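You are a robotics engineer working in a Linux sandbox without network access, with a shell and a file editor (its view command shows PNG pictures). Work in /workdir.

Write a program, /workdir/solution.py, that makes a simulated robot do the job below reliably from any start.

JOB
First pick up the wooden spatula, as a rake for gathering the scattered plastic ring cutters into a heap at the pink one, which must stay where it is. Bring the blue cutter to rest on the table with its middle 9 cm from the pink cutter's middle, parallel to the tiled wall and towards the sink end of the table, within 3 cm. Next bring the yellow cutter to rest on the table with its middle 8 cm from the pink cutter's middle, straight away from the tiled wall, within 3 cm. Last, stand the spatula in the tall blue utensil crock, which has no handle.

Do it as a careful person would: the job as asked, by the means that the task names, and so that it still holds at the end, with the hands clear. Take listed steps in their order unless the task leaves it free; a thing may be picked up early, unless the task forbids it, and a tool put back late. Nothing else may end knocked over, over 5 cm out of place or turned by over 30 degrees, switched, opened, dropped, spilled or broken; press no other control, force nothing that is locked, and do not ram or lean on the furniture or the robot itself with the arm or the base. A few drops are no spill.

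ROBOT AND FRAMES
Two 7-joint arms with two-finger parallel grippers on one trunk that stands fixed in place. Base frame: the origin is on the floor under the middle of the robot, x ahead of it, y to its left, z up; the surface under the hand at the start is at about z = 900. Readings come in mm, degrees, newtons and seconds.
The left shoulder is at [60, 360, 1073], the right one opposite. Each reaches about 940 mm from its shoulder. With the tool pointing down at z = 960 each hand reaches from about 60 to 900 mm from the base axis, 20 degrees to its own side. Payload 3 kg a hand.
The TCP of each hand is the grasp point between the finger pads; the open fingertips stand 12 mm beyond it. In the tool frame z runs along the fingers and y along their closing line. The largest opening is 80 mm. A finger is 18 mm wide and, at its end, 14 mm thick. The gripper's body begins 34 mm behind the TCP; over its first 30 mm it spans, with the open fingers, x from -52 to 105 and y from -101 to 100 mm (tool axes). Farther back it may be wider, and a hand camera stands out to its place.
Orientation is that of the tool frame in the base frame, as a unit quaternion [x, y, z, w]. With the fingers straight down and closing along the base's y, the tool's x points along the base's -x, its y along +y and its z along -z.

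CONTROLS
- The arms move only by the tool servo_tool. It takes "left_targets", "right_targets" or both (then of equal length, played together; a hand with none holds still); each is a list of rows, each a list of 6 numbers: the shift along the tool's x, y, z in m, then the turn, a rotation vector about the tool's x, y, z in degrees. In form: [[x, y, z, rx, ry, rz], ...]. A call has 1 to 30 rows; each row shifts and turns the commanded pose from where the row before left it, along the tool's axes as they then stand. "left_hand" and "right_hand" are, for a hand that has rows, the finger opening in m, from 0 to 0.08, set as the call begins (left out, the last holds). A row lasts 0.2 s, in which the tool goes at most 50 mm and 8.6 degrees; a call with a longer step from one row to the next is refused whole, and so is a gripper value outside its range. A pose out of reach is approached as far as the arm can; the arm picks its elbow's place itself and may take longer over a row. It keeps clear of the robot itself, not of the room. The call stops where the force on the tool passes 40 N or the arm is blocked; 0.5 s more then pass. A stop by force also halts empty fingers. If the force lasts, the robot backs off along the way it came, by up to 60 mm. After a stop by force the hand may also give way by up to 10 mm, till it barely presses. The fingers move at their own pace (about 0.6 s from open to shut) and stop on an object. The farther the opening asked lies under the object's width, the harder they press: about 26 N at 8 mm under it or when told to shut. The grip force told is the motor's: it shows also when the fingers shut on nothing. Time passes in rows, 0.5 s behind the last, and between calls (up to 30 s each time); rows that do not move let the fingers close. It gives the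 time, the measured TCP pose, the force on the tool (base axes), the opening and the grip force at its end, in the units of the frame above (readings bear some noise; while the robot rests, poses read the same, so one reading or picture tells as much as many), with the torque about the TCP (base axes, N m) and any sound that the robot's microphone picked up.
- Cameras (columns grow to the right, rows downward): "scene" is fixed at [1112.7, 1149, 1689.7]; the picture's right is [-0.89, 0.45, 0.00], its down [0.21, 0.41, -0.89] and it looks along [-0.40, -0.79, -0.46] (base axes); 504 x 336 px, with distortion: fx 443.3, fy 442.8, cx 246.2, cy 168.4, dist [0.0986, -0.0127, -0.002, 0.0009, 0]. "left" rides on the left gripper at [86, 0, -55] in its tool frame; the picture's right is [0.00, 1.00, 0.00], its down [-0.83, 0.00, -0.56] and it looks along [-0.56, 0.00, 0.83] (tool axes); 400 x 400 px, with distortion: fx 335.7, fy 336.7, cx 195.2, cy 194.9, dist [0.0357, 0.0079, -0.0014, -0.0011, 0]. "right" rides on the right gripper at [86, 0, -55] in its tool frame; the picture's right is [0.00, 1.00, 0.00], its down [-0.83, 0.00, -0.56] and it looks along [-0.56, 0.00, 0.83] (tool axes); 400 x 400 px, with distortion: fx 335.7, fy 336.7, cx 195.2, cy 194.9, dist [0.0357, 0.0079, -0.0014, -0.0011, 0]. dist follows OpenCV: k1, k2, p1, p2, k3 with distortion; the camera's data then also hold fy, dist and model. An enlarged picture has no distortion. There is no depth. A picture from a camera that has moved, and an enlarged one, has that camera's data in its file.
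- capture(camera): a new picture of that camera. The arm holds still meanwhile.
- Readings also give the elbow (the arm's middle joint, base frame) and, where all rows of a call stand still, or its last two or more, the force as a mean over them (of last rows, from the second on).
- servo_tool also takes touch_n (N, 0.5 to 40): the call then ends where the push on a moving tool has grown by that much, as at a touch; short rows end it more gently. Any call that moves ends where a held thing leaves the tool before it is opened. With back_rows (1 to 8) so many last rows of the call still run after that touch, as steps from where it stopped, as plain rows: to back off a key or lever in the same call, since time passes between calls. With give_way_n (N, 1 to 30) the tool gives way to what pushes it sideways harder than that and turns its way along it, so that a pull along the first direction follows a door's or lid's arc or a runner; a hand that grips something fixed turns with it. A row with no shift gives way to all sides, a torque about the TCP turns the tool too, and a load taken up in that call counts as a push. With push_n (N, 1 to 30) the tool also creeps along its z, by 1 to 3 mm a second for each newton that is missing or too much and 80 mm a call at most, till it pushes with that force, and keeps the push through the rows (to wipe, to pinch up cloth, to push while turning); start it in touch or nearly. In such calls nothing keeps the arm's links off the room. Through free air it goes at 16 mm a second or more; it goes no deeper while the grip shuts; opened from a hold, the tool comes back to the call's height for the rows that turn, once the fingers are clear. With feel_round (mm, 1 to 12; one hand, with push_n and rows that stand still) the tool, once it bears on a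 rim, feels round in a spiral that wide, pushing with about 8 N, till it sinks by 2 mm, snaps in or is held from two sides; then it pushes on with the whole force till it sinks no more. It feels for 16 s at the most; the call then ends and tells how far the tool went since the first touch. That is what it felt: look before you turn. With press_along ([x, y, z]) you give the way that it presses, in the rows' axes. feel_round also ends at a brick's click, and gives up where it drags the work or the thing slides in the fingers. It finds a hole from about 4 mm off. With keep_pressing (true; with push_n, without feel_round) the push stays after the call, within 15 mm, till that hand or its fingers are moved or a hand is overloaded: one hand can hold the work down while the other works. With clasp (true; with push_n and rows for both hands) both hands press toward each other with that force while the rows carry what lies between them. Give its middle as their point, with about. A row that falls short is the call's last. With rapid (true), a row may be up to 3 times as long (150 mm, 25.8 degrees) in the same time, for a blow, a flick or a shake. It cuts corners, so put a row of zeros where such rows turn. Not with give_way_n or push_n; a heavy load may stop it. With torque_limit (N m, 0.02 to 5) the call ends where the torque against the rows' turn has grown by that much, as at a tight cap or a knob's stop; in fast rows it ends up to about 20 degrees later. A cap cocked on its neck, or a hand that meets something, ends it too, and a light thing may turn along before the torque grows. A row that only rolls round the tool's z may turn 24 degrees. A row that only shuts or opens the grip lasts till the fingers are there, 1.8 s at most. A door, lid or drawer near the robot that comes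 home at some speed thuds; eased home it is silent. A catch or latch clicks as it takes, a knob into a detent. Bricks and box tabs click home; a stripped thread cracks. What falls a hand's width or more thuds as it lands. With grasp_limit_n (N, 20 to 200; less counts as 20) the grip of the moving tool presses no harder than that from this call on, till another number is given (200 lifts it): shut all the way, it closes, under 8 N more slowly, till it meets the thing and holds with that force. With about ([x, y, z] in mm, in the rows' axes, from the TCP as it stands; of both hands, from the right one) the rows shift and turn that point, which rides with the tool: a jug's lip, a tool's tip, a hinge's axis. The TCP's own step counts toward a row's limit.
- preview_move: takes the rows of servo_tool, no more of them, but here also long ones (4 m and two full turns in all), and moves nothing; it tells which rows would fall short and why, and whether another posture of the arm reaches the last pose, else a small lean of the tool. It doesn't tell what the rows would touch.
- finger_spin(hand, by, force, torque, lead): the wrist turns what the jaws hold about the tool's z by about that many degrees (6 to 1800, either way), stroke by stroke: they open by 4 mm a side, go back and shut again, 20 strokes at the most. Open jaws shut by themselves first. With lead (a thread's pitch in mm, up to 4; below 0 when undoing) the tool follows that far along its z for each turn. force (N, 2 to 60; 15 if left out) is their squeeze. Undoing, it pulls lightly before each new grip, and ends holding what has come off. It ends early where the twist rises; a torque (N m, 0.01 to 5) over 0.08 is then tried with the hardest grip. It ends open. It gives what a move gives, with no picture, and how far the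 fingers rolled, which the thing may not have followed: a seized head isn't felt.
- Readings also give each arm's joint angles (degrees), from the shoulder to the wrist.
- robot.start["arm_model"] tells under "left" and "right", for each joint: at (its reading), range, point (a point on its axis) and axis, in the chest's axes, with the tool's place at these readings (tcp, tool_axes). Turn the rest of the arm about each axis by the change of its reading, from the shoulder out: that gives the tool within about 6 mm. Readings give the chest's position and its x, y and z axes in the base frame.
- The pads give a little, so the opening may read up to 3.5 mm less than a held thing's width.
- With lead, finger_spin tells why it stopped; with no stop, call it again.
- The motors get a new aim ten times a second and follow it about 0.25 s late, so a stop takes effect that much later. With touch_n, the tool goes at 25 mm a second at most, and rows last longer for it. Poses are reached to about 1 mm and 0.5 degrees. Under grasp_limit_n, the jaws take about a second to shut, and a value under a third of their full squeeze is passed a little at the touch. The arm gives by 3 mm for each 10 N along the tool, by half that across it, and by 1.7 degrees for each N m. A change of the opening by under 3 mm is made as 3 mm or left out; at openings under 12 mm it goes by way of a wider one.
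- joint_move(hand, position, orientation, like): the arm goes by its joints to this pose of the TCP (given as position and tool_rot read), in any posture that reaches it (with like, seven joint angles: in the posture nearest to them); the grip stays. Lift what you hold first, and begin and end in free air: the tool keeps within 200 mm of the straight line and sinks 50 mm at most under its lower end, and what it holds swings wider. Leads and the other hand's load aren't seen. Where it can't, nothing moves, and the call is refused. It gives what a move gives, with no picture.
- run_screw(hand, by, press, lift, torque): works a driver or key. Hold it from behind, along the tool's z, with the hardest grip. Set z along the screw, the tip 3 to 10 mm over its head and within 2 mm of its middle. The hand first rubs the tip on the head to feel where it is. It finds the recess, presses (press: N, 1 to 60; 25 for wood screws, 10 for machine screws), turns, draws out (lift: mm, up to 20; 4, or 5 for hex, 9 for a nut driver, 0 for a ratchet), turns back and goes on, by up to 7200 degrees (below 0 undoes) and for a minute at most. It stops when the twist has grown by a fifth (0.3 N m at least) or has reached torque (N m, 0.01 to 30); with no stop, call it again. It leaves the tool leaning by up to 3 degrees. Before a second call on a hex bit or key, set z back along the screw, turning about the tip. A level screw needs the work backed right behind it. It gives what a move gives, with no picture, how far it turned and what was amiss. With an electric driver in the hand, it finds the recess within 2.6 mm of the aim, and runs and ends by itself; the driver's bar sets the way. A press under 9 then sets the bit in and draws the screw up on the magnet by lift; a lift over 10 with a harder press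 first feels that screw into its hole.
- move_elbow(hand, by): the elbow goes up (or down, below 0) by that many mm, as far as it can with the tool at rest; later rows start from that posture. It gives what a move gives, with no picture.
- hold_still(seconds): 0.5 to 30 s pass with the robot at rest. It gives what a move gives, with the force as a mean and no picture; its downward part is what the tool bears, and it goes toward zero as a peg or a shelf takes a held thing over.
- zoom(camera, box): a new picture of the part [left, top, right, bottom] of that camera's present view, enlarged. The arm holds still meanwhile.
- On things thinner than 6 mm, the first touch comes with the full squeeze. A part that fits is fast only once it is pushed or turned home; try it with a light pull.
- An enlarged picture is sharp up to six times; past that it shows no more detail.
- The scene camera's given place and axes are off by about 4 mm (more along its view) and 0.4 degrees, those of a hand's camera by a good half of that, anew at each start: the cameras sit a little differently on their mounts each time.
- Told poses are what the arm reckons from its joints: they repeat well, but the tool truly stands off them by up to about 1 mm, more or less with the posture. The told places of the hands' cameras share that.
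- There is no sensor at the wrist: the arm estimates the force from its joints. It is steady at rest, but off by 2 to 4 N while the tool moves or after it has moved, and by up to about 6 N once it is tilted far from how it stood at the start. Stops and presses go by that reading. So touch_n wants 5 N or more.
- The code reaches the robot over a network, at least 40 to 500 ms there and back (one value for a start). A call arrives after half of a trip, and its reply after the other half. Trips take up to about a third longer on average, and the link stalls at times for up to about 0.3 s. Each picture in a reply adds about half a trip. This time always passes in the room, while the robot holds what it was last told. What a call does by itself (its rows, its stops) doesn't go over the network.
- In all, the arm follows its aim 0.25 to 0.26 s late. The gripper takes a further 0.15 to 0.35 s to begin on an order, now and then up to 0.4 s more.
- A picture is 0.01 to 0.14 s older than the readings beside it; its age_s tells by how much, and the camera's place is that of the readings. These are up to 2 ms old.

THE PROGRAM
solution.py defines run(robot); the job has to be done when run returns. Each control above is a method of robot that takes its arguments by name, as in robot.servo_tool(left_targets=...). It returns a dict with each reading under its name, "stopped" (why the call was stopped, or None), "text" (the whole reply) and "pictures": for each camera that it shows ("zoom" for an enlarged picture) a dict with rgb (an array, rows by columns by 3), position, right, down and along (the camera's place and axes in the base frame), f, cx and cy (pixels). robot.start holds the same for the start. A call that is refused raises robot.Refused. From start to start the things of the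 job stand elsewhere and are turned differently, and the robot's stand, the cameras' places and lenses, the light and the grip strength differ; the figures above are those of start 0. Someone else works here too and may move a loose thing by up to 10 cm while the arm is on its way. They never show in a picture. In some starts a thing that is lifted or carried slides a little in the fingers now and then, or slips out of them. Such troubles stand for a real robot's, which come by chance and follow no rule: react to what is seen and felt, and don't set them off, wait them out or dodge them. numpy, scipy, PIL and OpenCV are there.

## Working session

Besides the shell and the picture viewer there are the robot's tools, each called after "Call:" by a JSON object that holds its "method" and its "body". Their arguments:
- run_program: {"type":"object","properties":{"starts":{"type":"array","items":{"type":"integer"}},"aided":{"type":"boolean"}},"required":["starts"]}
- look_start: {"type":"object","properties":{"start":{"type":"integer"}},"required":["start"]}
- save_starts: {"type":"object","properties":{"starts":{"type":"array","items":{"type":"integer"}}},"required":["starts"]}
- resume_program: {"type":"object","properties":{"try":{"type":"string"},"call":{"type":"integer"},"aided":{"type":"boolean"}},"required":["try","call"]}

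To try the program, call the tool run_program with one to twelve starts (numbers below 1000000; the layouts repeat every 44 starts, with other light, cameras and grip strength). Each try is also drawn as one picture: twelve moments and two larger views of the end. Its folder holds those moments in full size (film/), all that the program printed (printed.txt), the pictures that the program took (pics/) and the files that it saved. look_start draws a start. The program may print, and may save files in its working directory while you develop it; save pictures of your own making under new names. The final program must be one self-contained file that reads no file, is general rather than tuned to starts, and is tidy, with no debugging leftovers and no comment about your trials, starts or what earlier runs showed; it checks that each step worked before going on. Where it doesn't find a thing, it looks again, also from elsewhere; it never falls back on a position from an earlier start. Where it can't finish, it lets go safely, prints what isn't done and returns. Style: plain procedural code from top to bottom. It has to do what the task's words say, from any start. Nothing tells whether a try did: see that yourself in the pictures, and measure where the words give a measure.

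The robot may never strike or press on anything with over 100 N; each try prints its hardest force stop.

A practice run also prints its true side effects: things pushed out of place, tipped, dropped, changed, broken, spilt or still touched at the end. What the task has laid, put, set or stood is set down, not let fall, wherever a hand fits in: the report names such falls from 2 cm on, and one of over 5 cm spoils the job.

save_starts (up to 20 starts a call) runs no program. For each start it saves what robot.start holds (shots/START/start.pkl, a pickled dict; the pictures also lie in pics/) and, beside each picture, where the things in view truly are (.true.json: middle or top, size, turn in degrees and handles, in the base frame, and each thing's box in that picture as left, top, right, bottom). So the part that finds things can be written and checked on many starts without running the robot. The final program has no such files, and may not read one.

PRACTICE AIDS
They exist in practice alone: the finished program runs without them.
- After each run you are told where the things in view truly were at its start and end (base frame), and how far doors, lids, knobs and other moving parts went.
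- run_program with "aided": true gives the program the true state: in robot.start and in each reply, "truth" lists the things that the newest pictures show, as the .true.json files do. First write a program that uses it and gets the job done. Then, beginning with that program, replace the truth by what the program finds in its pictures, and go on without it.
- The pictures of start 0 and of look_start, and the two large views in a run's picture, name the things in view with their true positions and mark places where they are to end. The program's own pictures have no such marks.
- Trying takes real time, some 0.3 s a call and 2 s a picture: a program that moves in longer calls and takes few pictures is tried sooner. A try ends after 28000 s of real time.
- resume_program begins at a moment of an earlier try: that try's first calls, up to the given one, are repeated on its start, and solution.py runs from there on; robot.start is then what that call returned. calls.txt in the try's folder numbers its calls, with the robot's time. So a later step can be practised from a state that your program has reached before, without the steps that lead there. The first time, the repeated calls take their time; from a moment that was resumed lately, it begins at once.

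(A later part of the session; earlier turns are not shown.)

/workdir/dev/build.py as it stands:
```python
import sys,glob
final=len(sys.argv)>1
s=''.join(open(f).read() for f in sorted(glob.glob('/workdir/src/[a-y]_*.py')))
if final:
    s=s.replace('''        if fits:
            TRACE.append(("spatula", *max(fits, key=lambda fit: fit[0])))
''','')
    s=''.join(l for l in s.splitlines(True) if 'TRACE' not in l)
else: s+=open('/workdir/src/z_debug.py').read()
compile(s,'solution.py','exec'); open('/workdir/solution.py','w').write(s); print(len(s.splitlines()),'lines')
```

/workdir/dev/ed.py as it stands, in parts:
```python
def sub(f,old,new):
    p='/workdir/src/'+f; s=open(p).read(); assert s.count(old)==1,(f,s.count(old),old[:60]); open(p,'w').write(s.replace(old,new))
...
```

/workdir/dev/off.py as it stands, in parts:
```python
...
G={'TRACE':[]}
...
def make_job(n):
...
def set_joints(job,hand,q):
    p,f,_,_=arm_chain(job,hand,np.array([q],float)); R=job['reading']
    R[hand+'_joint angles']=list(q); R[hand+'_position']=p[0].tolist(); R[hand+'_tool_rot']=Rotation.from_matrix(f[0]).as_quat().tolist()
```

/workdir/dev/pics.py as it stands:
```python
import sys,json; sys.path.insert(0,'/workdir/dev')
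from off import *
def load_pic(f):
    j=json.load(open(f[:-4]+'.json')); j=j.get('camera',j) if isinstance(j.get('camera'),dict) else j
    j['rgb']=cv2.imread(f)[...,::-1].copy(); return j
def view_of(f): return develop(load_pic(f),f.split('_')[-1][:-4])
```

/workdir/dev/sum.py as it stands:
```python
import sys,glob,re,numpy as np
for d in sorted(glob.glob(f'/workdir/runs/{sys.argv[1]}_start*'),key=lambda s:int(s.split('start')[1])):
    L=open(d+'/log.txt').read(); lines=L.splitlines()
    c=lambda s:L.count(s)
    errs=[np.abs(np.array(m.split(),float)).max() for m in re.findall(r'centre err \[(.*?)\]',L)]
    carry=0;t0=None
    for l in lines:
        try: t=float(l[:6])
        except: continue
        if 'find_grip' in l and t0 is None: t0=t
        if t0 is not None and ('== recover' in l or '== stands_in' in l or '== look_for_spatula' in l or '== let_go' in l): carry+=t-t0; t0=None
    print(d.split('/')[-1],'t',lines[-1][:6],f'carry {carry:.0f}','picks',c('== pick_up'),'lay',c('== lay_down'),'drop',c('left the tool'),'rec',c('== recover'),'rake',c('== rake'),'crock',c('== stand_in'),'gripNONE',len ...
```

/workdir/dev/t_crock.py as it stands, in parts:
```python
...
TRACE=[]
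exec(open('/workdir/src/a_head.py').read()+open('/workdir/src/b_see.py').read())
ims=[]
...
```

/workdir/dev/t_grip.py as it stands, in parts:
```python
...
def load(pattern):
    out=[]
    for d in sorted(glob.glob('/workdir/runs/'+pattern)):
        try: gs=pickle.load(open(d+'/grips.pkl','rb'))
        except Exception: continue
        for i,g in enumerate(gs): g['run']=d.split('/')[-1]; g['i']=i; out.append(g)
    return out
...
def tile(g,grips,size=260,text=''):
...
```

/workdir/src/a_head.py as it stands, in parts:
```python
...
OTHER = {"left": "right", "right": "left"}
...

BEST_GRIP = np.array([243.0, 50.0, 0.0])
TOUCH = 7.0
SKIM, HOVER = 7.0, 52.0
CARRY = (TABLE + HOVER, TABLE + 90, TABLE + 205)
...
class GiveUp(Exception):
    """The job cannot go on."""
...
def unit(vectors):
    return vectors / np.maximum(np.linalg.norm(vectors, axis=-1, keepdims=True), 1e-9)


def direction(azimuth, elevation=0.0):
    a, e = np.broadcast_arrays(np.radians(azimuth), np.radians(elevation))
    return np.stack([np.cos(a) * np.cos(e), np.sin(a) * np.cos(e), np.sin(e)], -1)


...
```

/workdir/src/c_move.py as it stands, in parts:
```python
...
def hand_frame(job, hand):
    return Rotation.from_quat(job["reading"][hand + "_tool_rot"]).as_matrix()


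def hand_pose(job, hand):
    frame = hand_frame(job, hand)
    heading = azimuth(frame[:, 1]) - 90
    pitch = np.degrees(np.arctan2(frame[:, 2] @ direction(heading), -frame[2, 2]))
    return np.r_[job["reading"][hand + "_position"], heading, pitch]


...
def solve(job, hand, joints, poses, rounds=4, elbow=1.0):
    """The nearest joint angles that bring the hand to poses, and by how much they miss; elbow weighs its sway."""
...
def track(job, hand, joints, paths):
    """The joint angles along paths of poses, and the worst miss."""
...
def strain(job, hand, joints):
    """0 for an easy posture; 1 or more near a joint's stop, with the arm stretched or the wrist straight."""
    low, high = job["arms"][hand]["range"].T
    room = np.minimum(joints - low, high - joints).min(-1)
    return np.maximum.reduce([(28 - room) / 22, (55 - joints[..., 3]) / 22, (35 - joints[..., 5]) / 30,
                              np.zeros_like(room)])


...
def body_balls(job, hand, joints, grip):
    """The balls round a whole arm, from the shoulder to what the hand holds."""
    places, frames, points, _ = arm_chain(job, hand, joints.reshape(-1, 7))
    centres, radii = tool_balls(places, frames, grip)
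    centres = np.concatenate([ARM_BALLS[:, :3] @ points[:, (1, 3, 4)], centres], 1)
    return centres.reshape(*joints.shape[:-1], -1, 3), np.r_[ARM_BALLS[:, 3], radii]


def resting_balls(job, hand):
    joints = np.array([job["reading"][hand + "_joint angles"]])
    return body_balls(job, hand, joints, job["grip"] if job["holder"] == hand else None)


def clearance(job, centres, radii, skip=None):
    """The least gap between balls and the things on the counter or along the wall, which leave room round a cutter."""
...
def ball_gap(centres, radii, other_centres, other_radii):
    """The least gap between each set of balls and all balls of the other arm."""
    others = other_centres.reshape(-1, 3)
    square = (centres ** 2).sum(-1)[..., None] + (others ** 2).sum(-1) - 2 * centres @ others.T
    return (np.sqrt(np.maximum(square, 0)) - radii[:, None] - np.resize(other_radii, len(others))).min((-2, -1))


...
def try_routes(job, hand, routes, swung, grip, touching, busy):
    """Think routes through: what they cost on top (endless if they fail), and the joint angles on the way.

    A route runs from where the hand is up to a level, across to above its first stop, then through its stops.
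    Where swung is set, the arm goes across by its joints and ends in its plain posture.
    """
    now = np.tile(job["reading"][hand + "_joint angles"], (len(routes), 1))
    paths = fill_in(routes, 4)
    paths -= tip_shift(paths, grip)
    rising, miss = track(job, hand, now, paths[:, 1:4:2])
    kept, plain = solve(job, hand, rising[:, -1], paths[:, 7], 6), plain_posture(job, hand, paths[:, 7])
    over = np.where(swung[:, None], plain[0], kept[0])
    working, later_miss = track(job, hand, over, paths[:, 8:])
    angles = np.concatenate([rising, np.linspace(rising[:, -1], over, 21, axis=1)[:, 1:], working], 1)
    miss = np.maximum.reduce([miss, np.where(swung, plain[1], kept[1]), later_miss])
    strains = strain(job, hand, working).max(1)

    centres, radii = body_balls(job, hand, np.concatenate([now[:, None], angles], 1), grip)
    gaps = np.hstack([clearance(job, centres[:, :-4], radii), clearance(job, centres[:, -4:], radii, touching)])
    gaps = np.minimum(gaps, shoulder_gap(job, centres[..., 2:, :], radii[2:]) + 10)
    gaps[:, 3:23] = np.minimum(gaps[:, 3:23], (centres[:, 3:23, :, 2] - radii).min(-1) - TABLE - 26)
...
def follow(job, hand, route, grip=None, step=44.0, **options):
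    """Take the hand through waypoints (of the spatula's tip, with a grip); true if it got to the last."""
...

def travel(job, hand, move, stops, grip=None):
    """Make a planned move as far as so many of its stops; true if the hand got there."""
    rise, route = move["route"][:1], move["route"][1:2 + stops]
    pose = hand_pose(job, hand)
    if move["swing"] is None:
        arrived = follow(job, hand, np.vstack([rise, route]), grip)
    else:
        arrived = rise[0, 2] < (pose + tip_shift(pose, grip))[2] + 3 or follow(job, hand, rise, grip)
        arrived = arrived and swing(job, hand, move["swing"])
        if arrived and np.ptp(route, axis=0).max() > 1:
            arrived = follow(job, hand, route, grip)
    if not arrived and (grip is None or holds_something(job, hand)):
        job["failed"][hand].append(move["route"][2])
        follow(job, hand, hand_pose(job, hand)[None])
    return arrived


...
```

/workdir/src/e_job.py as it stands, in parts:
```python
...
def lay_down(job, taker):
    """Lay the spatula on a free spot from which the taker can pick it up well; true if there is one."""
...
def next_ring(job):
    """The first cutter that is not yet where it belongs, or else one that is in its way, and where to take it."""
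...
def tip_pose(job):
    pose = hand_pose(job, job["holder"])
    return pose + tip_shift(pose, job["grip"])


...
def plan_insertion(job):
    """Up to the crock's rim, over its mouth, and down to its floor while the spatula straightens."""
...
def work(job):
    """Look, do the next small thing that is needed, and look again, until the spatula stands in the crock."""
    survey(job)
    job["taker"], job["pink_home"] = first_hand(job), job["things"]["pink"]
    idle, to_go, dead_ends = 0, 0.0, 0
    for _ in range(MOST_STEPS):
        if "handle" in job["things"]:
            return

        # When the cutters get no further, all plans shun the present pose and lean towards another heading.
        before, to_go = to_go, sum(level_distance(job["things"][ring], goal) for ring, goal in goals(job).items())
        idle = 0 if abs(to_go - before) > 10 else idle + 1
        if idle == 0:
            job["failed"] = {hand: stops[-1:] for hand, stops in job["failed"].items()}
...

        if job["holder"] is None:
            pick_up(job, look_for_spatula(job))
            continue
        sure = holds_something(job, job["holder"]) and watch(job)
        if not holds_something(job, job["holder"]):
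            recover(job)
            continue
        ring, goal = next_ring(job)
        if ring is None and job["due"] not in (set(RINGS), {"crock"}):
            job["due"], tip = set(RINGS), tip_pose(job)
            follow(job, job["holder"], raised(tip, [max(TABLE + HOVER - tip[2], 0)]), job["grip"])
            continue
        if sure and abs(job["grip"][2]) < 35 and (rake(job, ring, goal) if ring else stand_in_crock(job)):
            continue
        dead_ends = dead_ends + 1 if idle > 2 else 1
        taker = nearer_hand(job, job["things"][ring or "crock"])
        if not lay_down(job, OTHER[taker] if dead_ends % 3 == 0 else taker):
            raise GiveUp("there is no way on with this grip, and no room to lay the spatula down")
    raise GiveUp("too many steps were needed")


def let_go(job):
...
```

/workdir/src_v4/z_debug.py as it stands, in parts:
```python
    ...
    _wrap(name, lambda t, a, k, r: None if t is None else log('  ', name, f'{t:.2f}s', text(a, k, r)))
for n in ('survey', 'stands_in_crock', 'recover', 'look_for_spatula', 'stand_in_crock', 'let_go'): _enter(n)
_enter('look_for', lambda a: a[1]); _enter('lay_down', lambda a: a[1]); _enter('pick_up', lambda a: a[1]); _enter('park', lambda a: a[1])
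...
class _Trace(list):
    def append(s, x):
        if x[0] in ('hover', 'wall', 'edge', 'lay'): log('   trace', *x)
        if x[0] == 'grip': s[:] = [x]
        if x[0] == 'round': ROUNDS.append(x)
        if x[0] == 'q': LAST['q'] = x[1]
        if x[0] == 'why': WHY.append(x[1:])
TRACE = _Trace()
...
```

View /workdir/dev/m.png

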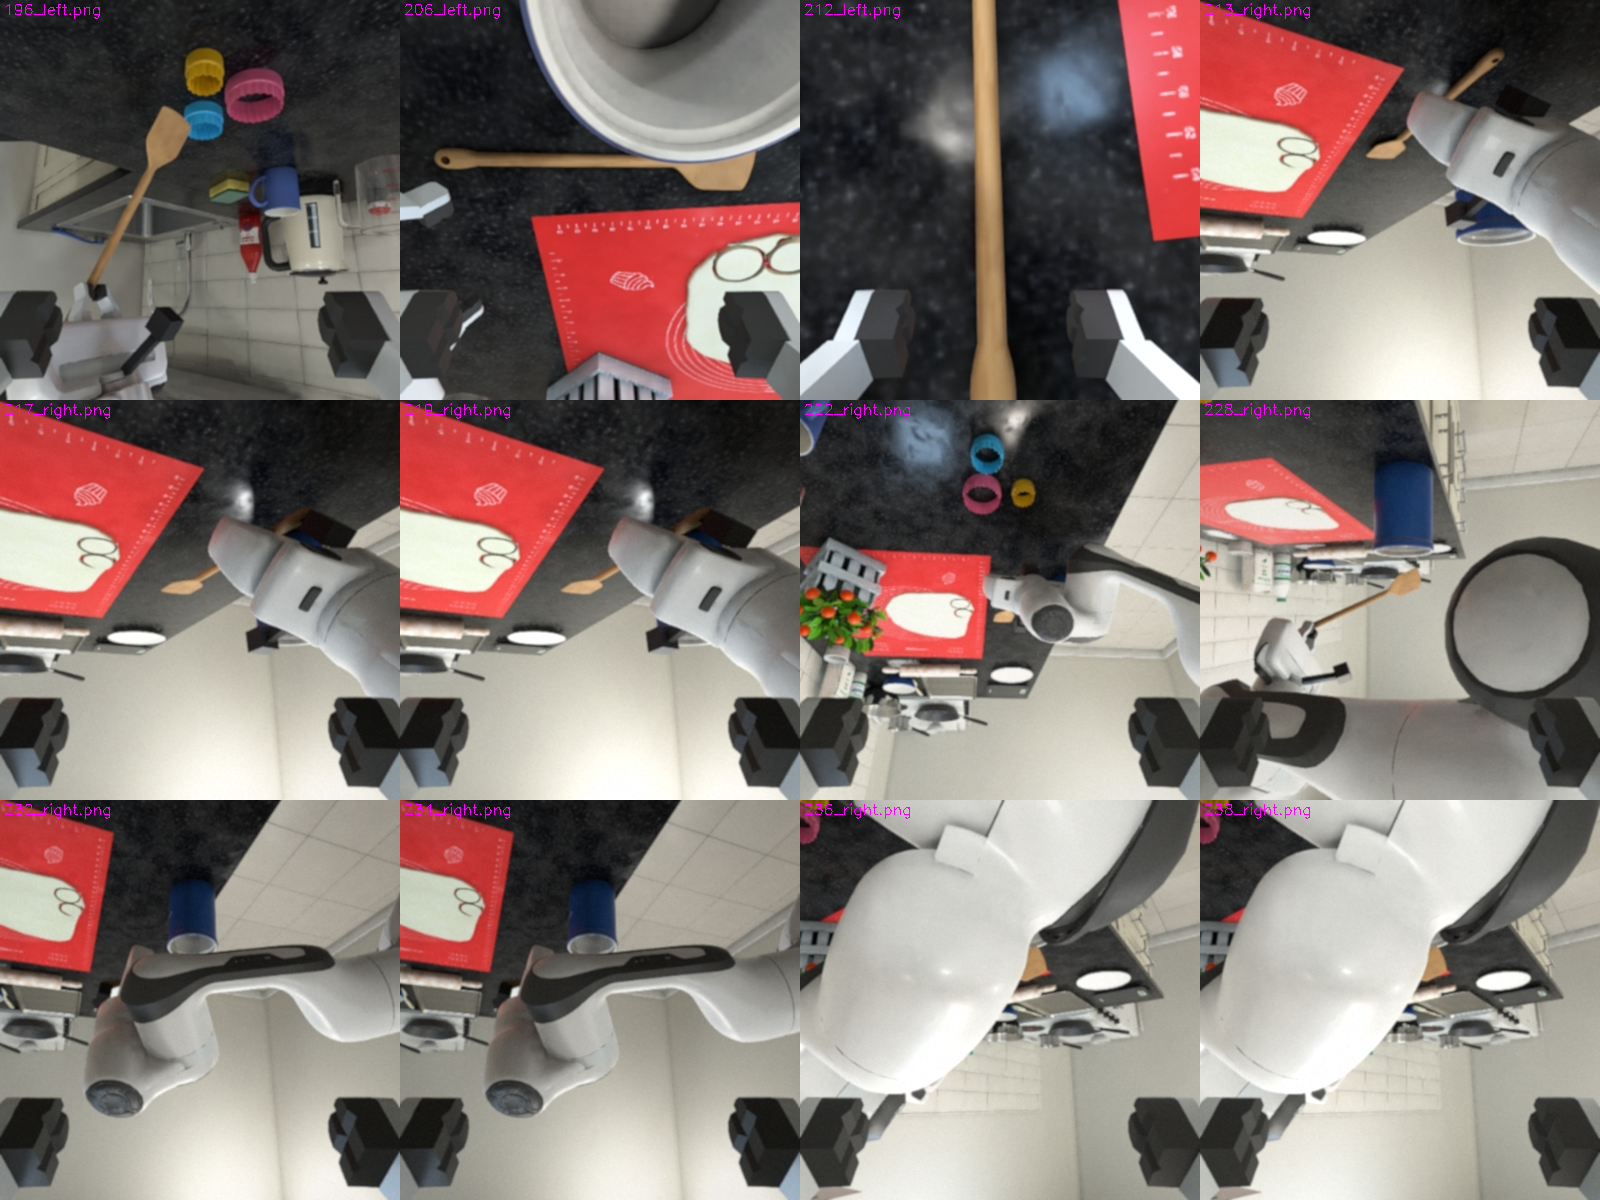

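```bash
cd /workdir && python3 dev/build.py && cat dev/t_job.py && cat dev/t_lay.py
```

```text
1519 lines
"""kinematic dry run of the whole job with ideal perception"""
import sys,time; sys.path.insert(0,'/workdir/dev')
from t_plan import *
import t_plan
S={}; rng=np.random.default_rng(1)
def risk(job,h): return fall_risk(job,resting_balls(job,h)[0])[0] if job['holder']==h else 0
def note(job,x): S['rC' if job['due']=={'crock'} else 'rR']+=10*x
def fol(job,hand,route,grip=None,step=44.,**k):
    r0=risk(job,hand); p0=hand_pose(job,hand); ok=goto(job,hand,route,grip); dt=0.7+np.linalg.norm(hand_pose(job,hand)[:3]-p0[:3])/(min(step,44)*5)
    S['t']+=dt; S['carry']+=dt*(job['holder'] is not None); S['fail']+=not ok
    note(job,(r0+risk(job,hand))/2*dt)
    if step==14.0:
        ring=next(iter(job['due'])); d=route[1,:3]-route[0,:3]; L=np.linalg.norm(d)
        job['things'][ring]=job['things'][ring]+unit(d)*(L-STANDOFF)+np.r_[rng.normal(0,L/20,2),0]; S['push']+=1
    return ok
def sw(job,h,q):
    dt=0.8+np.abs(q-job['reading'][h+'_joint angles']).max()/42; S['t']+=dt; S['carry']+=dt*(job['holder'] is not None); S['swing']+=1
    if job['holder']==h: note(job,dt*fall_risk(job,body_balls(job,h,np.linspace(job['reading'][h+'_joint angles'],q,9),job['grip'])[0]).mean())
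    set_joints(job,h,q)
    g=ball_gap(*resting_balls(job,'left'),*resting_balls(job,'right'))[0]; S['gap']=min(S['gap'],g); return True
G['follow']=fol; G['swing']=sw; G['survey']=lambda j:None; G['watch']=lambda j:True; G['capture']=lambda j,c:None; G['note_things']=lambda j,v,t=0:set(ROUND); G['wood_in_crock']=lambda v,c:True; G['capture']=lambda j,c:{'position':np.zeros(3)}
G["look_for"]=lambda j,n:None; G['set_fingers']=lambda j,h,o:None; G['search']=lambda c,p,*a,**k:p; G['lying_misfit']=lambda *a:np.zeros(1); G['bare']=lambda j,p:np.ones(p.shape[:-1],bool)
def lfs(job):
    if len(job['spatula'])==3: return None
    aim_camera(job,nearer_hand(job,job['spatula']),np.r_[job['spatula'][:2],TABLE]+130*direction(np.arange(0,360,90))); S['pick']+=1; return job['spatula']
G['look_for_spatula']=lfs
def dry(n,jit=0):
    job=make_job(n); L=LAY[n]; S.update(rR=0,rC=0,t=0,carry=0,fail=0,push=0,swing=0,pick=0,gap=999)
    job['spatula']=np.array([*L['spat'][:2],L['syaw']+jit*rng.uniform(0,360),0.]); job['near_pink']=False
    set_joints(job,'left',[0,-25,0,100,0,100,0]); set_joints(job,'right',[0,-25,0,100,0,100,0]); t=time.time()
    try: G['work'](job); r='ok'
    except GiveUp as e: r=str(e)
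    print(n,r,{k:round(v) for k,v in S.items()},f'{time.time()-t:.0f}s',flush=True)
if __name__=='__main__':
    import os
    G['RAKE_RANGE']=float(os.environ.get('FIRST',865))
    for n in map(int,sys.argv[1:]): dry(n)
from pics import *
import time
job=make_job(18); job['things'].update(blue=np.array([550,-201,900.]))
job['survey']=[view_of(f) for f in sorted(glob.glob('/workdir/runs/025_start106/pics/*.png')) if 'scene' not in f][:12]
set_joints(job,'right',[-12,-2,47,139,1,43,-93]); set_joints(job,'left',[26,41,-6,45,26,105,-114]); job['holder']='right'; job['grip']=np.array([88,60,-8.])
G['make_way']=lambda *a:False
for t in OTHER:
    TRACE.clear(); t0=time.time(); print(G['lay_down'](job,t),[x for x in TRACE if x[0]=='lay'],time.time()-t0)
```

Call:
{"method": "run_program", "body": {"starts": [38,34,40,32], "aided": true}}

```text
start 38: the program ran to its end; ended at 261 s after 136 calls; force stops 0; side effects: none; picture: runs/030_start38/film.png
truly, at the start (base frame, mm): wooden spatula middle [566.0, 204.0, 906.0], turned -121.0 degrees; round dough cutter middle [474.0, 4.0, 917.0], turned -61.0 degrees; table right end top [834.0, -283.0, 900.0], turned -135.0 degrees; small dough cutter middle [511.0, -247.0, 917.0], turned -23.0 degrees; utensil crock middle [779.0, 386.0, 980.0], turned 69.0 degrees
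truly, at the end (base frame, mm): wooden spatula middle [763.0, 357.0, 1036.0], turned 60.0 degrees; round dough cutter middle [640.0, -95.0, 917.0], turned -68.0 degrees; table right end top [834.0, -283.0, 900.0], turned -135.0 degrees; small dough cutter middle [659.0, 30.0, 917.0], turned -15.0 degrees; utensil crock middle [779.0, 386.0, 980.0], turned 69.0 degrees
truly, parts that move: kettle switch turns from 0 (shut) to 14 (open) degrees: 0 at the start, 0 to 0 on the way, 0 at the end; kettle lid turns from 0 (shut) to 82 (open) degrees: -0 at the start, -0 to -0 on the way, -0 at the end
Done: the pink cutter is 2 mm from its place.
Done: the blue cutter is 11 mm from its place.
Done: the yellow cutter is 5 mm from its place.
Done: the spatula stands in the crock.
clock 260.6

start 34: the program ran to its end; ended at 369 s after 212 calls; force stops 0; side effects: none; picture: runs/030_start34/film.png
truly, at the start (base frame, mm): wooden spatula middle [709.0, 199.0, 906.0], turned 174.0 degrees; round dough cutter middle [602.0, -30.0, 917.0], turned 115.0 degrees; table right end top [834.0, -354.0, 900.0], turned -135.0 degrees; small dough cutter middle [751.0, -242.0, 917.0], turned -29.0 degrees; utensil crock middle [850.0, 383.0, 980.0], turned -100.0 degrees
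truly, at the end (base frame, mm): wooden spatula middle [829.0, 347.0, 1045.0], turned 60.0 degrees; round dough cutter middle [742.0, -97.0, 917.0], turned 117.0 degrees; table right end top [834.0, -354.0, 900.0], turned -135.0 degrees; small dough cutter middle [750.0, 26.0, 917.0], turned -50.0 degrees; utensil crock middle [850.0, 383.0, 980.0], turned -100.0 degrees
truly, parts that move: kettle switch turns from 0 (shut) to 14 (open) degrees: 0 at the start, 0 to 0 on the way, 0 at the end; kettle lid turns from 0 (shut) to 82 (open) degrees: -0 at the start, -0 to -0 on the way, -0 at the end; pan cupboard door turns from 0 (shut) to 108 (open) degrees: 0 at the start, 0 to 0 on the way, 0 at the end
The spatula has not come up with the fingers.
The spatula has slipped out of the fingers.
The spatula has slipped out of the fingers.
Done: the pink cutter is 1 mm from its place.
Done: the blue cutter is 8 mm from its place.
Done: the yellow cutter is 6 mm from its place.
Done: the spatula stands in the crock.
clock 368.8

start 40: the program ran to its end; ended at 377 s after 209 calls; force stops 0; side effects: none; picture: runs/030_start40/film.png
truly, at the start (base frame, mm): wooden spatula middle [778.0, 100.0, 906.0], turned 154.0 degrees; round dough cutter middle [596.0, -26.0, 917.0], turned 146.0 degrees; table right end top [905.0, -283.0, 900.0], turned -135.0 degrees; small dough cutter middle [523.0, -258.0, 917.0], turned 151.0 degrees; table front strip top [1057.0, 499.0, 900.0], turned -135.0 degrees; utensil crock middle [880.0, 231.0, 980.0], turned 117.0 degrees
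truly, at the end (base frame, mm): wooden spatula middle [847.0, 201.0, 1047.0], turned 40.0 degrees; round dough cutter middle [631.0, -119.0, 917.0], turned 152.0 degrees; table right end top [905.0, -283.0, 900.0], turned -135.0 degrees; small dough cutter middle [633.0, 0.0, 917.0], turned 162.0 degrees; table front strip top [1057.0, 499.0, 900.0], turned -135.0 degrees; utensil crock middle [880.0, 231.0, 980.0], turned 117.0 degrees
truly, parts that move: kettle lid turns from 0 (shut) to 82 (open) degrees: -0 at the start, -0 to -0 on the way, -0 at the end; kettle switch turns from 0 (shut) to 14 (open) degrees: 0 at the start, 0 to 0 on the way, 0 at the end; pan cupboard door turns from 0 (shut) to 108 (open) degrees: 0 at the start, 0 to 0 on the way, 0 at the end
Done: the pink cutter is 1 mm from its place.
Done: the blue cutter is 2 mm from its place.
Done: the yellow cutter is 6 mm from its place.
Done: the spatula stands in the crock.
clock 376.9

start 32: the program ran to its end; ended at 346 s after 190 calls; force stops 0; side effects: none; picture: runs/030_start32/film.png
truly, at the start (base frame, mm): wooden spatula middle [725.0, 181.0, 906.0], turned -43.0 degrees; round dough cutter middle [425.0, -67.0, 917.0], turned -20.0 degrees; table right end top [870.0, -247.0, 900.0], turned -135.0 degrees; small dough cutter middle [598.0, -263.0, 917.0], turned -63.0 degrees; table front strip top [1022.0, 534.0, 900.0], turned -135.0 degrees; utensil crock middle [821.0, 408.0, 980.0], turned 105.0 degrees
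truly, at the end (base frame, mm): wooden spatula middle [815.0, 375.0, 1036.0], turned 77.0 degrees; round dough cutter middle [660.0, -24.0, 917.0], turned -16.0 degrees; table right end top [870.0, -247.0, 900.0], turned -135.0 degrees; small dough cutter middle [654.0, 92.0, 917.0], turned -70.0 degrees; table front strip top [1022.0, 534.0, 900.0], turned -135.0 degrees; utensil crock middle [821.0, 408.0, 980.0], turned 105.0 degrees
truly, parts that move: kettle switch turns from 0 (shut) to 14 (open) degrees: 0 at the start, 0 to 0 on the way, 0 at the end; pan cupboard door turns from 0 (shut) to 108 (open) degrees: 0 at the start, 0 to 0 on the way, 0 at the end; kettle lid turns from 0 (shut) to 82 (open) degrees: -0 at the start, -0 to -0 on the way, -0 at the end
Done: the pink cutter is 1 mm from its place.
Done: the blue cutter is 7 mm from its place.
Done: the yellow cutter is 8 mm from its place.
Done: the spatula stands in the crock.
clock 346.4
```

```bash
cd /workdir && python3 dev/sum.py 030; cat dev/t_plan.py | head -70; cat dev/pics.py; cat > solution.py <<'E'
import pickle
def run(robot):
    r={k:v for k,v in robot.start.items() if k!='pictures'}
    pickle.dump(r,open('state.pkl','wb'))
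    for k,v in r.items():
        if k not in('text','arm_model','truth'): print(k,v)
E
```

```text
030_start32 t  346.4 carry 228 picks 3 lay 2 drop 0 rec 0 rake 20 crock 3 gripNONE 3 planNONE 3 FAIL 0 err [ 3. 26.] 
030_start34 t  368.8 carry 180 picks 5 lay 1 drop 2 rec 2 rake 15 crock 4 gripNONE 3 planNONE 1 FAIL 1 err [2. 6.] 
030_start38 t  260.6 carry 176 picks 1 lay 0 drop 0 rec 0 rake 14 crock 2 gripNONE 0 planNONE 0 FAIL 2 err [ 3. 10.] 
030_start40 t  376.9 carry 282 picks 2 lay 1 drop 0 rec 0 rake 16 crock 3 gripNONE 17 planNONE 2 FAIL 0 err [1. 5.] 
import sys,time; sys.path.insert(0,'/workdir/dev')
from off import *
def goto(job,hand,route,grip=None,**k):
    pose=hand_pose(job,hand); r=np.vstack([pose+tip_shift(pose,grip),route])
    r[:,3]=np.unwrap(r[:2,3],period=360)[1]+np.r_[wrap(r[0,3]-r[1,3]),r[1:,3]-r[1,3]]
    p=fill_in(r[None],12); p-=tip_shift(p,grip)
    a,m=track(job,hand,np.array([job['reading'][hand+'_joint angles']]),p); set_joints(job,hand,a[0,-1]); return m[0]<5
G['follow']=goto; G['swing']=lambda j,h,q:set_joints(j,h,q) or True; G['holds_something']=lambda j,h:True
_plan=G['plan']; LASTP={}
def pl(*a,**k):
    t=time.time(); r=_plan(*a,**k); LASTP['r']=r; LASTP['t']=time.time()-t; return r
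G['plan']=pl
if __name__=='__main__':
 for slant in map(float,sys.argv[1:]):
  for n in range(20):
    job=make_job(n); L=LAY[n]; job['holder']='left'; job['grip']=np.array([240,slant,0.])
    set_joints(job,'left',[0,-25,0,100,0,100,0]); set_joints(job,'right',[20,-25,0,100,0,100,0])
    g=goals(job); job['things']['blue']=g['blue']; job['things']['yellow']=g['yellow']+40*job['counter']['sinkward']+20*job['counter']['away']
    m=plan_push(job,'yellow',g['yellow'])
    if m is None: print(n,'no push'); m=None
    else: travel(job,'left',m,3,job['grip'])
    job['things']['yellow']=g['yellow']
    TRACE.clear(); m=plan_insertion(job); t=LASTP['t']
    if m is None: print(slant,n,'NONE',L['crock'],[list(map(int,x[1:])) for x in TRACE if x[0]=='why'][:3]); continue
    q=[x for x in TRACE if x[0]=='q'][-1][1]
    hover=m['route'][-2]; crock=job['things']['crock']; blade=held(hover-tip_shift(hover,job['grip']),job['grip'])
    aim_camera(job,'right',spatula_points(blade)+[crock+30*UP,crock+160*UP],m,blade); r=LASTP['r']
    print(n,f"{t:.1f}s cost {m['cost']:.1f}",m['route'][0,2].round(),hover,m['route'][-1][4]-slant,'q',q,'obs',r and round(r['cost']),f"{LASTP['t']:.1f}s",hand_pose(job,'right'))
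import sys,json; sys.path.insert(0,'/workdir/dev')
from off import *
def load_pic(f):
    j=json.load(open(f[:-4]+'.json')); j=j.get('camera',j) if isinstance(j.get('camera'),dict) else j
    j['rgb']=cv2.imread(f)[...,::-1].copy(); return j
def view_of(f): return develop(load_pic(f),f.split('_')[-1][:-4])
```

Call:
{"method": "resume_program", "body": {"try": "029_start38", "call": 202, "aided": true}}

```text
start 38: the program ran to its end; ended at 361 s after 0 calls; force stops 0; side effects: wooden spatula is still touched; picture: runs/031_start38/film.png
truly, at the start (base frame, mm): wooden spatula middle [566.0, 204.0, 906.0], turned -121.0 degrees; round dough cutter middle [474.0, 4.0, 917.0], turned -61.0 degrees; table right end top [834.0, -283.0, 900.0], turned -135.0 degrees; small dough cutter middle [511.0, -247.0, 917.0], turned -23.0 degrees; utensil crock middle [779.0, 386.0, 980.0], turned 69.0 degrees
truly, at the end (base frame, mm): wooden spatula middle [810.0, 292.0, 1174.0], turned 109.0 degrees; round dough cutter middle [645.0, -92.0, 917.0], turned -56.0 degrees; table right end top [834.0, -283.0, 900.0], turned -135.0 degrees; small dough cutter middle [648.0, 23.0, 917.0], turned -6.0 degrees; utensil crock middle [779.0, 386.0, 980.0], turned 69.0 degrees; dough round middle [1075.0, 249.0, 905.0]; dough scrap middle [1066.0, 285.0, 904.0]; large dough cutter middle [715.0, -32.0, 917.0], turned -135.0 degrees; dough round middle [1110.0, 299.0, 906.0]
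truly, parts that move: kettle switch turns from 0 (shut) to 14 (open) degrees: 0 at the start, 0 to 0 on the way, 0 at the end; kettle lid turns from 0 (shut) to 82 (open) degrees: -0 at the start, -0 to -0 on the way, -0 at the end; pan cupboard door turns from 0 (shut) to 108 (open) degrees: 0 at the start, 0 to 0 on the way, 0 at the end
stopped None
clock 360.6
left_position [830.7, 212.1, 1220.2]
left_tool_rot [0.387, 0.865, 0.314, 0.059]
left_contact_force [0.9, 0.2, 1.3]
left_mean force [0.92, 0.25, 1.26]
left_ft_torque [-0.04, 0.1, -0.08]
left_gripper_width 11.6
left_grip_force 25.6
left_joint angles [24.7, 52.1, -17.3, 26.5, -21.3, 89.4, -35.0]
left_elbow [340.9, 258.1, 1205.0]
right_position [300.8, 248.1, 1389.1]
right_tool_rot [-0.081, 0.942, 0.026, 0.324]
right_contact_force [0.4, -0.7, -1.4]
right_mean force [0.29, -0.68, -1.54]
right_ft_torque [0.12, 0.07, 0.14]
right_gripper_width 79.9
right_grip_force 0.1
right_joint angles [72.6, 14.9, 8.2, 61.2, -37.5, 89.6, 65.7]
right_elbow [97.1, -204.0, 1356.8]
chest position [-0.0, 0.0, 1073.1]
chest axes [[1.0, 0.0, 0.0], [0.0, 1.0, 0.0], [0.0, 0.0, 1.0]]
stops so far 1
```

```bash
cd /workdir && cp dev/final_v1.py solution.py && cat dev/off.py; python3 dev/tl.py 030_start40 | cut -c1-330 | awk 'NR>5'
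```

```text
"""offline harness: load sources, build a job for a layout and a posture"""
import glob,pickle,numpy as np
G={'TRACE':[]}
exec(''.join(open(f).read() for f in sorted(glob.glob('/workdir/src/[a-y]_*.py'))),G)
globals().update(G)
np.set_printoptions(precision=0,suppress=True,linewidth=200)
LAY=pickle.load(open('/workdir/dev/layouts.pkl','rb'))
def make_job(n):
    st=pickle.load(open(f'/workdir/shots/{n}/start.pkl','rb')); L=LAY[n]
    arms={h:{k:np.array(v,float) for k,v in st['arm_model'][h].items()} for h in OTHER}
    for a in arms.values(): a['axis']=unit(a['axis']); a['shoulder']=a['point'][1]+st['chest position']
    u=np.r_[L['u'][:2],0]; v=np.r_[L['v'][:2],0]
    counter=dict(origin=np.r_[L['table'][:2],900.],sinkward=u,away=v,end=295.,front=585.)
    job=dict(reading=dict(st),arms=arms,shifts={},counter=counter,things={k:np.r_[L[k][:2],900.] for k in ROUND},doubts=dict.fromkeys(ROUND,0.),holder=None,grip=None,spatula=None,placed={'pink'},due=set(),failed={'left':[],'right':[]},bias=np.zeros(3))
    job['pink_home']=job['things']['pink']
    return job
def set_joints(job,hand,q):
    p,f,_,_=arm_chain(job,hand,np.array([q],float)); R=job['reading']
    R[hand+'_joint angles']=list(q); R[hand+'_position']=p[0].tolist(); R[hand+'_tool_rot']=Rotation.from_matrix(f[0]).as_quat().tolist()
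42 look_for_spatula Pl6 ~l[706 197 1141 -53 9] S[779., 100., 154., 0] 
48 pick_up [779 100 154 0] Pl30 PrNONE Pr20 ~r[508 -376 1372 68 28] ~l[722 128 1024 -26 -15] L[723 127 959 -26 -15] L[723 127 914 -26 -15] L[724 126 989 -26 -15] G[86 74 -3] 
65 rake blue at [600 -27] off 102 Pl6 Pr19 ~r[429 -381 1189 62 38] ~l[620 63 1005 21 14] G[85 75 -10] 
70 rake blue at [600 -27] off 102 Pl4 L[552 37 952 21 15] L[552 37 907 21 15] L[580 -39 907 21 15] G[84 75 -12] Pr17 ~r[649 -179 1234 -270 6] G[84 75 -16] 
81 rake blue at [625 -98] off 24 Pl9 L[584 -64 907 26 15] G[86 75 -18] 
84 rake yellow at [525 -256] off 284 Pl20 Pr38 ~r[550 -377 1238 -263 9] L[583 -64 990 26 15] ~l[496 -272 1077 30 56] L[479 -282 952 30 57] G![86 76 -18] Pr18 ~r[377 -272 1329 0 3] G![83 76 -6] Pr24 G![83 75 -6] Pr25 R[377 -272 1380 0 3] ~r[337 -582 1378 62 44] R[337 -581 1200 62 44] G[85 75 -8] 
110 rake yellow at [524 -257] off 286 Pl15 L[473 -286 952 30 47] L[473 -286 907 30 47] L[520 -259 907 30 47] G[85 76 -8] Pr22 ~r[425 -484 1349 62 14] G![84 76 -8] Pr15 ~r[360 -127 1335 -39 4] G![83 76 16] Pr20 ~r[652 -264 1231 -183 3] G[85 74 -10] 
134 rake yellow at [559 -230] off 247 Pl19 Pr34 ~r[570 -378 1240 83 10] L[522 -257 990 30 47] ~l[639 -252 1070 -15 41] L[601 -241 952 -15 41] G![91 75 -11] Pr19 ~r[292 -423 1282 26 34] G[85 76 -15] 
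148 rake yellow at [559 -230] off 247 Pl17 L[601 -241 952 -15 43] L[601 -241 907 -15 43] L[549 -227 907 -15 43] G[84 75 -15] 
155 rake yellow at [513 -222] off 258 Pl9 Pr27 ~r[425 -478 1178 64 32] L[550 -227 952 -15 43] ~l[557 -293 1003 -3 15] G[86 76 -14] Pr21 ~r[287 -419 1267 30 25] G[84 76 -15] 
166 rake yellow at [512 -222] off 259 Pl6 L[486 -290 952 -3 16] L[486 -290 907 -3 16] L[491 -209 907 -3 16] G[85 76 -18] Pr19 ~r[503 -375 1161 70 21] G[86 76 -15] 
176 rake yellow at [515 -149] off 197 Pl4 L[493 -165 907 0 16] G[86 76 -14] Pr21 R[497 -375 1255 74 18] G[86 76 -15] 
181 rake yellow at [517 -100] off 162 Pl10 L[491 -130 907 -6 16] G[89 75 -15] Pr19 ~r[417 -475 1187 69 37] G[86 76 -12] Pr10 ~r[294 -70 1333 -0 6] G![86 76 -12] Pr15 G![86 76 -12] Pr20 ~r[651 -69 1231 -179 3] G![132 76 -11] Pr22 
203 look_for yellow Pr11 ~r[285 -144 1430 17 2] Pr18 R[294 -134 1164 21 24] 
212 rake yellow at [519 -70] off 142 Pl10 Pr29 R[292 -154 1339 10 9] L[492 -130 952 -6 16] ~l[485 -148 1004 -59 15] G[87 74 -12] Pr19 ~r[341 -381 1182 60 34] G[89 78 -9] 
226 rake yellow at [519 -70] off 142 Pl6 L[448 -86 952 -59 18] L[448 -86 907 -59 18] L[502 -54 907 -59 18] G[91 78 -9] Pr15 ~r[298 -83 1253 -8 17] G[87 75 -9] Pr16 G[86 75 -9] Pr16 ~r[589 -123 1314 -217 -9] G![123 78 -9] Pr21 ~r[666 -202 1160 -222 20] G[86 73 -11] 
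250 rake yellow at [569 -43] off 84 Pl4 L[551 -28 907 -57 13] G![86 74 -9] Pr14 ~r[375 -220 1256 31 19] G[89 76 -11] 
258 rake yellow at [617 -14] off 27 Pl5 Pr19 ~r[676 -191 1160 -231 22] L[549 -25 952 -57 13] ~l[522 -87 1004 -143 14] G[90 78 -2] 
269 rake yellow at [617 -13] off 28 Pl1 L[582 -39 952 -143 16] L[582 -39 907 -143 16] L[608 -20 907 -143 16] G![114 76 1] Pr20 G![112 76 1] Pr26 ~r[437 -200 1331 50 3] G![82 76 -2] Pr25 ~r[291 4 1344 -15 12] G![83 76 -7] Pr31 G![84 76 -7] Pr43 ~r[494 -274 1248 75 16] L[608 -21 952 -143 16] G[90 78 -5] Pr19 ~r[680 -193 1247 -232 
297 stand_in_crock PlNONE 
297 lay_down left Pl0 Pr4 ~l[644 95 974 -140 -12] L[715 153 934 -140 -12] L[715 153 904 -140 -12] L[646 95 1034 -140 -12] 
308 look_for_spatula Pl5 L[670 113 1132 -141 5] S[599., 53., 40., 0] 
310 pick_up [599 53 40 0] Pl3 Pr28 Pr7 ~r[651 -171 1257 89 20] ~l[526 -8 1025 -140 -40] L[525 -9 960 -140 -40] L[525 -9 915 -140 -40] L[525 -9 990 -140 -40] G[241 49 1] L[715 150 981 -140 -40] G[241 49 1] Pr13 ~r[551 21 1318 -6 -5] G[242 50 -4] 
331 stand_in_crock Pl17 Pr18 ~r[770 -77 1210 72 49] ~l[722 149 1332 30 63] L[881 231 1090 30 63] G[242 48 -3] 
343 stand_in_crock Pl10 L[881 231 1090 30 61] L[897 240 902 30 61]touch L[842 207 1152 30 61] L[766 164 1200 30 61] L[766 164 1310 30 61] 
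364 stands_in_crock Pl5 ~l[744 195 1250 15 16] 
366 look_for Pr5 ~r[685 -94 1122 66 -3] 
369 look_for blue Pr1 
369 look_for yellow Pr1 
369 park left Pl2 ~l[479 379 1350 0 0] 
374 park right Pr3 ~r[479 -380 1349 -0 -0]
```

```bash
cd /workdir && cat > dev/t_38.py <<'E'
from pics import *
import time
st=pickle.load(open('/workdir/runs/031_start38/state.pkl','rb'))
job=make_job(0)
job['arms']={h:{k:np.array(v,float) for k,v in pickle.load(open('/workdir/shots/20/start.pkl','rb'))['arm_model'][h].items()} for h in OTHER}
for a in job['arms'].values(): a['axis']=unit(a['axis']); a['shoulder']=a['point'][1]+st['chest position']
job['reading']=st
job['counter']['origin']=np.array([834,-283,900.])
job['things']=dict(pink=np.array([715,-32,900.]),blue=np.array([645,-92,900.]),yellow=np.array([648,23,900.]),crock=np.array([779,386,900.]))
job['pink_home']=job['things']['pink']
job['survey']=[view_of(f) for f in sorted(glob.glob('/workdir/runs/029_start38/pics/*.png')) if 'scene' not in f][:14]
job['holder']='left'; job['grip']=np.array([242,50,0.])
if __name__=='__main__':
    print(hand_pose(job,'left'),tip_pose(job), hand_frame(job,'left').round(2)*100)
    print('arm gap',ball_gap(*resting_balls(job,'left'),*resting_balls(job,'right')),'clear',clearance(job,*resting_balls(job,'left')))
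    G['make_way']=lambda *a:False
    for t in OTHER:
        TRACE.clear(); t0=time.time(); print(G['lay_down'](job,t),[x for x in TRACE if x[0]in('lay','why')][:5],time.time()-t0)
    TRACE.clear(); m=plan_insertion(job); print(m and (m['route'],m['cost'],m['swing']),[x for x in TRACE if x[0]in('lay','why')][:5])
    print(job['arms']['left']['range'])
E
python3 dev/t_38.py
```

```text
[ 831.  212. 1220.  -51.  -12.] [ 696.  382. 1098.  -51.  -12.] [[-69.  63.  35.]
 [ 71.  50.  50.]
 [ 14.  59. -80.]]
arm gap [99.] clear [37.]
False [('why', 50, np.int64(0), np.int64(0), np.int64(50)), ('why', 50, np.int64(0), np.int64(0), np.int64(50)), ('why', 50, np.int64(0), np.int64(0), np.int64(50)), ('why', 50, np.int64(0), np.int64(0), np.int64(50)), ('why', 50, np.int64(0), np.int64(0), np.int64(50))] 1.9551620483398438
False [('why', 50, np.int64(0), np.int64(0), np.int64(49)), ('why', 50, np.int64(0), np.int64(0), np.int64(47)), ('why', 50, np.int64(0), np.int64(0), np.int64(50)), ('why', 50, np.int64(0), np.int64(0), np.int64(47)), ('why', 50, np.int64(0), np.int64(0), np.int64(50))] 1.5803382396697998
None [('why', 50, np.int64(0), np.int64(0), np.int64(44)), ('why', 50, np.int64(0), np.int64(0), np.int64(43)), ('why', 50, np.int64(0), np.int64(0), np.int64(42)), ('why', 50, np.int64(0), np.int64(0), np.int64(32)), ('why', 50, np.int64(0), np.int64(0), np.int64(47))]
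[[-164.  164.]
 [ -99.   99.]
 [-164.  164.]
 [   6.  174.]
 [-164.  164.]
 [ -33.  179.]
 [-209.  119.]]
```

```bash
cd /workdir && python3 - <<'E'
import sys; sys.path.insert(0,'dev')
from ed import sub
sub('c_move.py','''    rising, miss = track(job, hand, now, paths[:, 1:4:2])
''','''    rising, miss = track(job, hand, now, paths[:, 1:4:2])
    high_enough = swung & (routes[:, 1, 2] < routes[:, 0, 2] + 3)
    rising[high_enough], miss[high_enough] = now[0], 0
''')
sub('c_move.py','''def travel(job, hand, move, stops, grip=None):''','''def draw_back(job, hand, grip):
    """Level a hand that is stuck, and take it a short step to where it has more room and its arm more play."""
    steps = 60 * direction(*np.meshgrid(np.arange(0, 360, 30), (15, 55))).reshape(-1, 3)
    poses = hand_pose(job, hand) + np.pad(steps, ((1, 0), (0, 2)))
    joints, miss = solve(job, hand, np.tile(job["reading"][hand + "_joint angles"], (len(poses), 1)), poses, 12)
    centres, radii = body_balls(job, hand, joints, grip)
    gaps = np.minimum(clearance(job, centres, radii), ball_gap(centres, radii, *resting_balls(job, OTHER[hand])) - 40)
    costs = strain(job, hand, joints) + miss / 10 + np.maximum(20 - gaps, 0) / 5
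    costs[0] -= 0.2
    follow(job, hand, poses[None, np.argmin(costs)], step=20.0)


def travel(job, hand, move, stops, grip=None):''')
sub('c_move.py','''        job["failed"][hand].append(move["route"][2])
        follow(job, hand, hand_pose(job, hand)[None])
''','''        job["failed"][hand].append(move["route"][2])
        draw_back(job, hand, grip)
''')
sub('a_head.py','''BEST_GRIP = np.array([243.0, 50.0, 0.0])
''','''BEST_GRIP = np.array([243.0, 50.0, 0.0])
SHORT_GRIP = 150.0
''')
sub('e_job.py','''    idle, to_go, dead_ends = 0, 0.0, 0
''','''    idle, to_go, dead_ends, retakes = 0, 0.0, 0, 0
''')
sub('e_job.py','''        ring, goal = next_ring(job)
        if ring is None and''','''        if job["grip"][0] < SHORT_GRIP and retakes < 3:
            retakes += 1
            if lay_down(job, job["taker"]):
                continue
        ring, goal = next_ring(job)
        if ring is None and''')
sub('e_job.py','''        if not lay_down(job, OTHER[taker] if dead_ends % 3 == 0 else taker):
            raise GiveUp("there is no way on with this grip, and no room to lay the spatula down")
''','''        if not lay_down(job, OTHER[taker] if dead_ends % 3 == 0 else taker):
            if dead_ends > 4:
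                raise GiveUp("there is no way on with this grip, and no room to lay the spatula down")
            draw_back(job, job["holder"], job["grip"])
''')
sub('z_debug.py',"for n in ('survey',","for n in ('draw_back', 'survey',")
E
cat >> dev/t_38.py <<'E'
    G['follow']=lambda j,h,r,*a,**k:(print('draw back to',r),set_joints(j,h,solve(j,h,np.array([j['reading'][h+'_joint angles']]),r,12)[0][0]))
    G['draw_back'](job,'left',job['grip']); print(np.array(job['reading']['left_joint angles']),hand_pose(job,'left'),hand_frame(job,'left')[2,1])
    for t in OTHER:
        TRACE.clear(); t0=time.time(); print(G['lay_down'](job,t),[x for x in TRACE if x[0]in('lay','why')][:5],time.time()-t0)
    TRACE.clear(); m=plan_insertion(job); print(m and (m['route'],m['cost'],m['swing']),[x for x in TRACE if x[0]in('lay','why')][:5])
E
python3 dev/t_38.py
```

```text
[ 831.  212. 1220.  -51.  -12.] [ 696.  382. 1098.  -51.  -12.] [[-69.  63.  35.]
 [ 71.  50.  50.]
 [ 14.  59. -80.]]
arm gap [99.] clear [37.]
True [('why', 50, np.int64(49), np.int64(25), np.int64(50)), ('why', 50, np.int64(34), np.int64(16), np.int64(50)), ('lay', array([466., -78.,  80.,   0.]), np.float64(-1.4158798028507902), np.int64(156))] 1.129302740097046
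True [('why', 50, np.int64(41), np.int64(11), np.int64(49)), ('why', 50, np.int64(30), np.int64(22), np.int64(47)), ('lay', array([562., -46.,  80.,   0.]), np.float64(-2.5), np.int64(156))] 0.6885523796081543
(array([[ 696.,  382., 1098.,  -51.,  -12.],
       [ 693.,  381., 1090.,   75.,   70.],
       [ 693.,  381., 1090.,   75.,   70.],
       [ 779.,  386., 1090.,   75.,   70.],
       [ 787.,  414.,  902.,   75.,   70.]]), np.float64(15.00534978981216), array([ 26.,  10.,  -0.,  87., -69.,  97., 100.])) [('why', 50, np.int64(34), np.int64(30), np.int64(44))]
[[-164.  164.]
 [ -99.   99.]
 [-164.  164.]
 [   6.  174.]
 [-164.  164.]
 [ -33.  179.]
 [-209.  119.]]
draw back to [[ 773.  212. 1236.  -51.  -12.]]
[  6.  66. -14.   6.  11. 135. -43.] [ 705.  311. 1095.  -43.  -23.] -0.2887787896620997
True [('why', 50, np.int64(50), np.int64(23), np.int64(50)), ('why', 50, np.int64(43), np.int64(29), np.int64(50)), ('lay', array([530., -14.,  60.,   0.]), np.float64(-2.5), np.int64(156))] 0.6840527057647705
True [('why', 50, np.int64(44), np.int64(36), np.int64(49)), ('lay', array([530., -14.,  80.,   0.]), np.float64(-1.0195530853645607), np.int64(156))] 0.5748739242553711
(array([[ 532.,  471., 1015.,  -43.,  -23.],
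       [ 670.,  423., 1090.,  -30.,   37.],
       [ 670.,  423., 1090.,  -30.,   37.],
       [ 779.,  386., 1090.,  -30.,   37.],
       [ 763.,  395.,  902.,  -30.,   37.]]), np.float64(15.321658748533558), array([ -9.,   1.,   0.,  90.,  25.,  61., -46.])) [('why', 50, np.int64(36), np.int64(36), np.int64(41)), ('why', 50, np.int64(30), np.int64(31), np.int64(43))]
```

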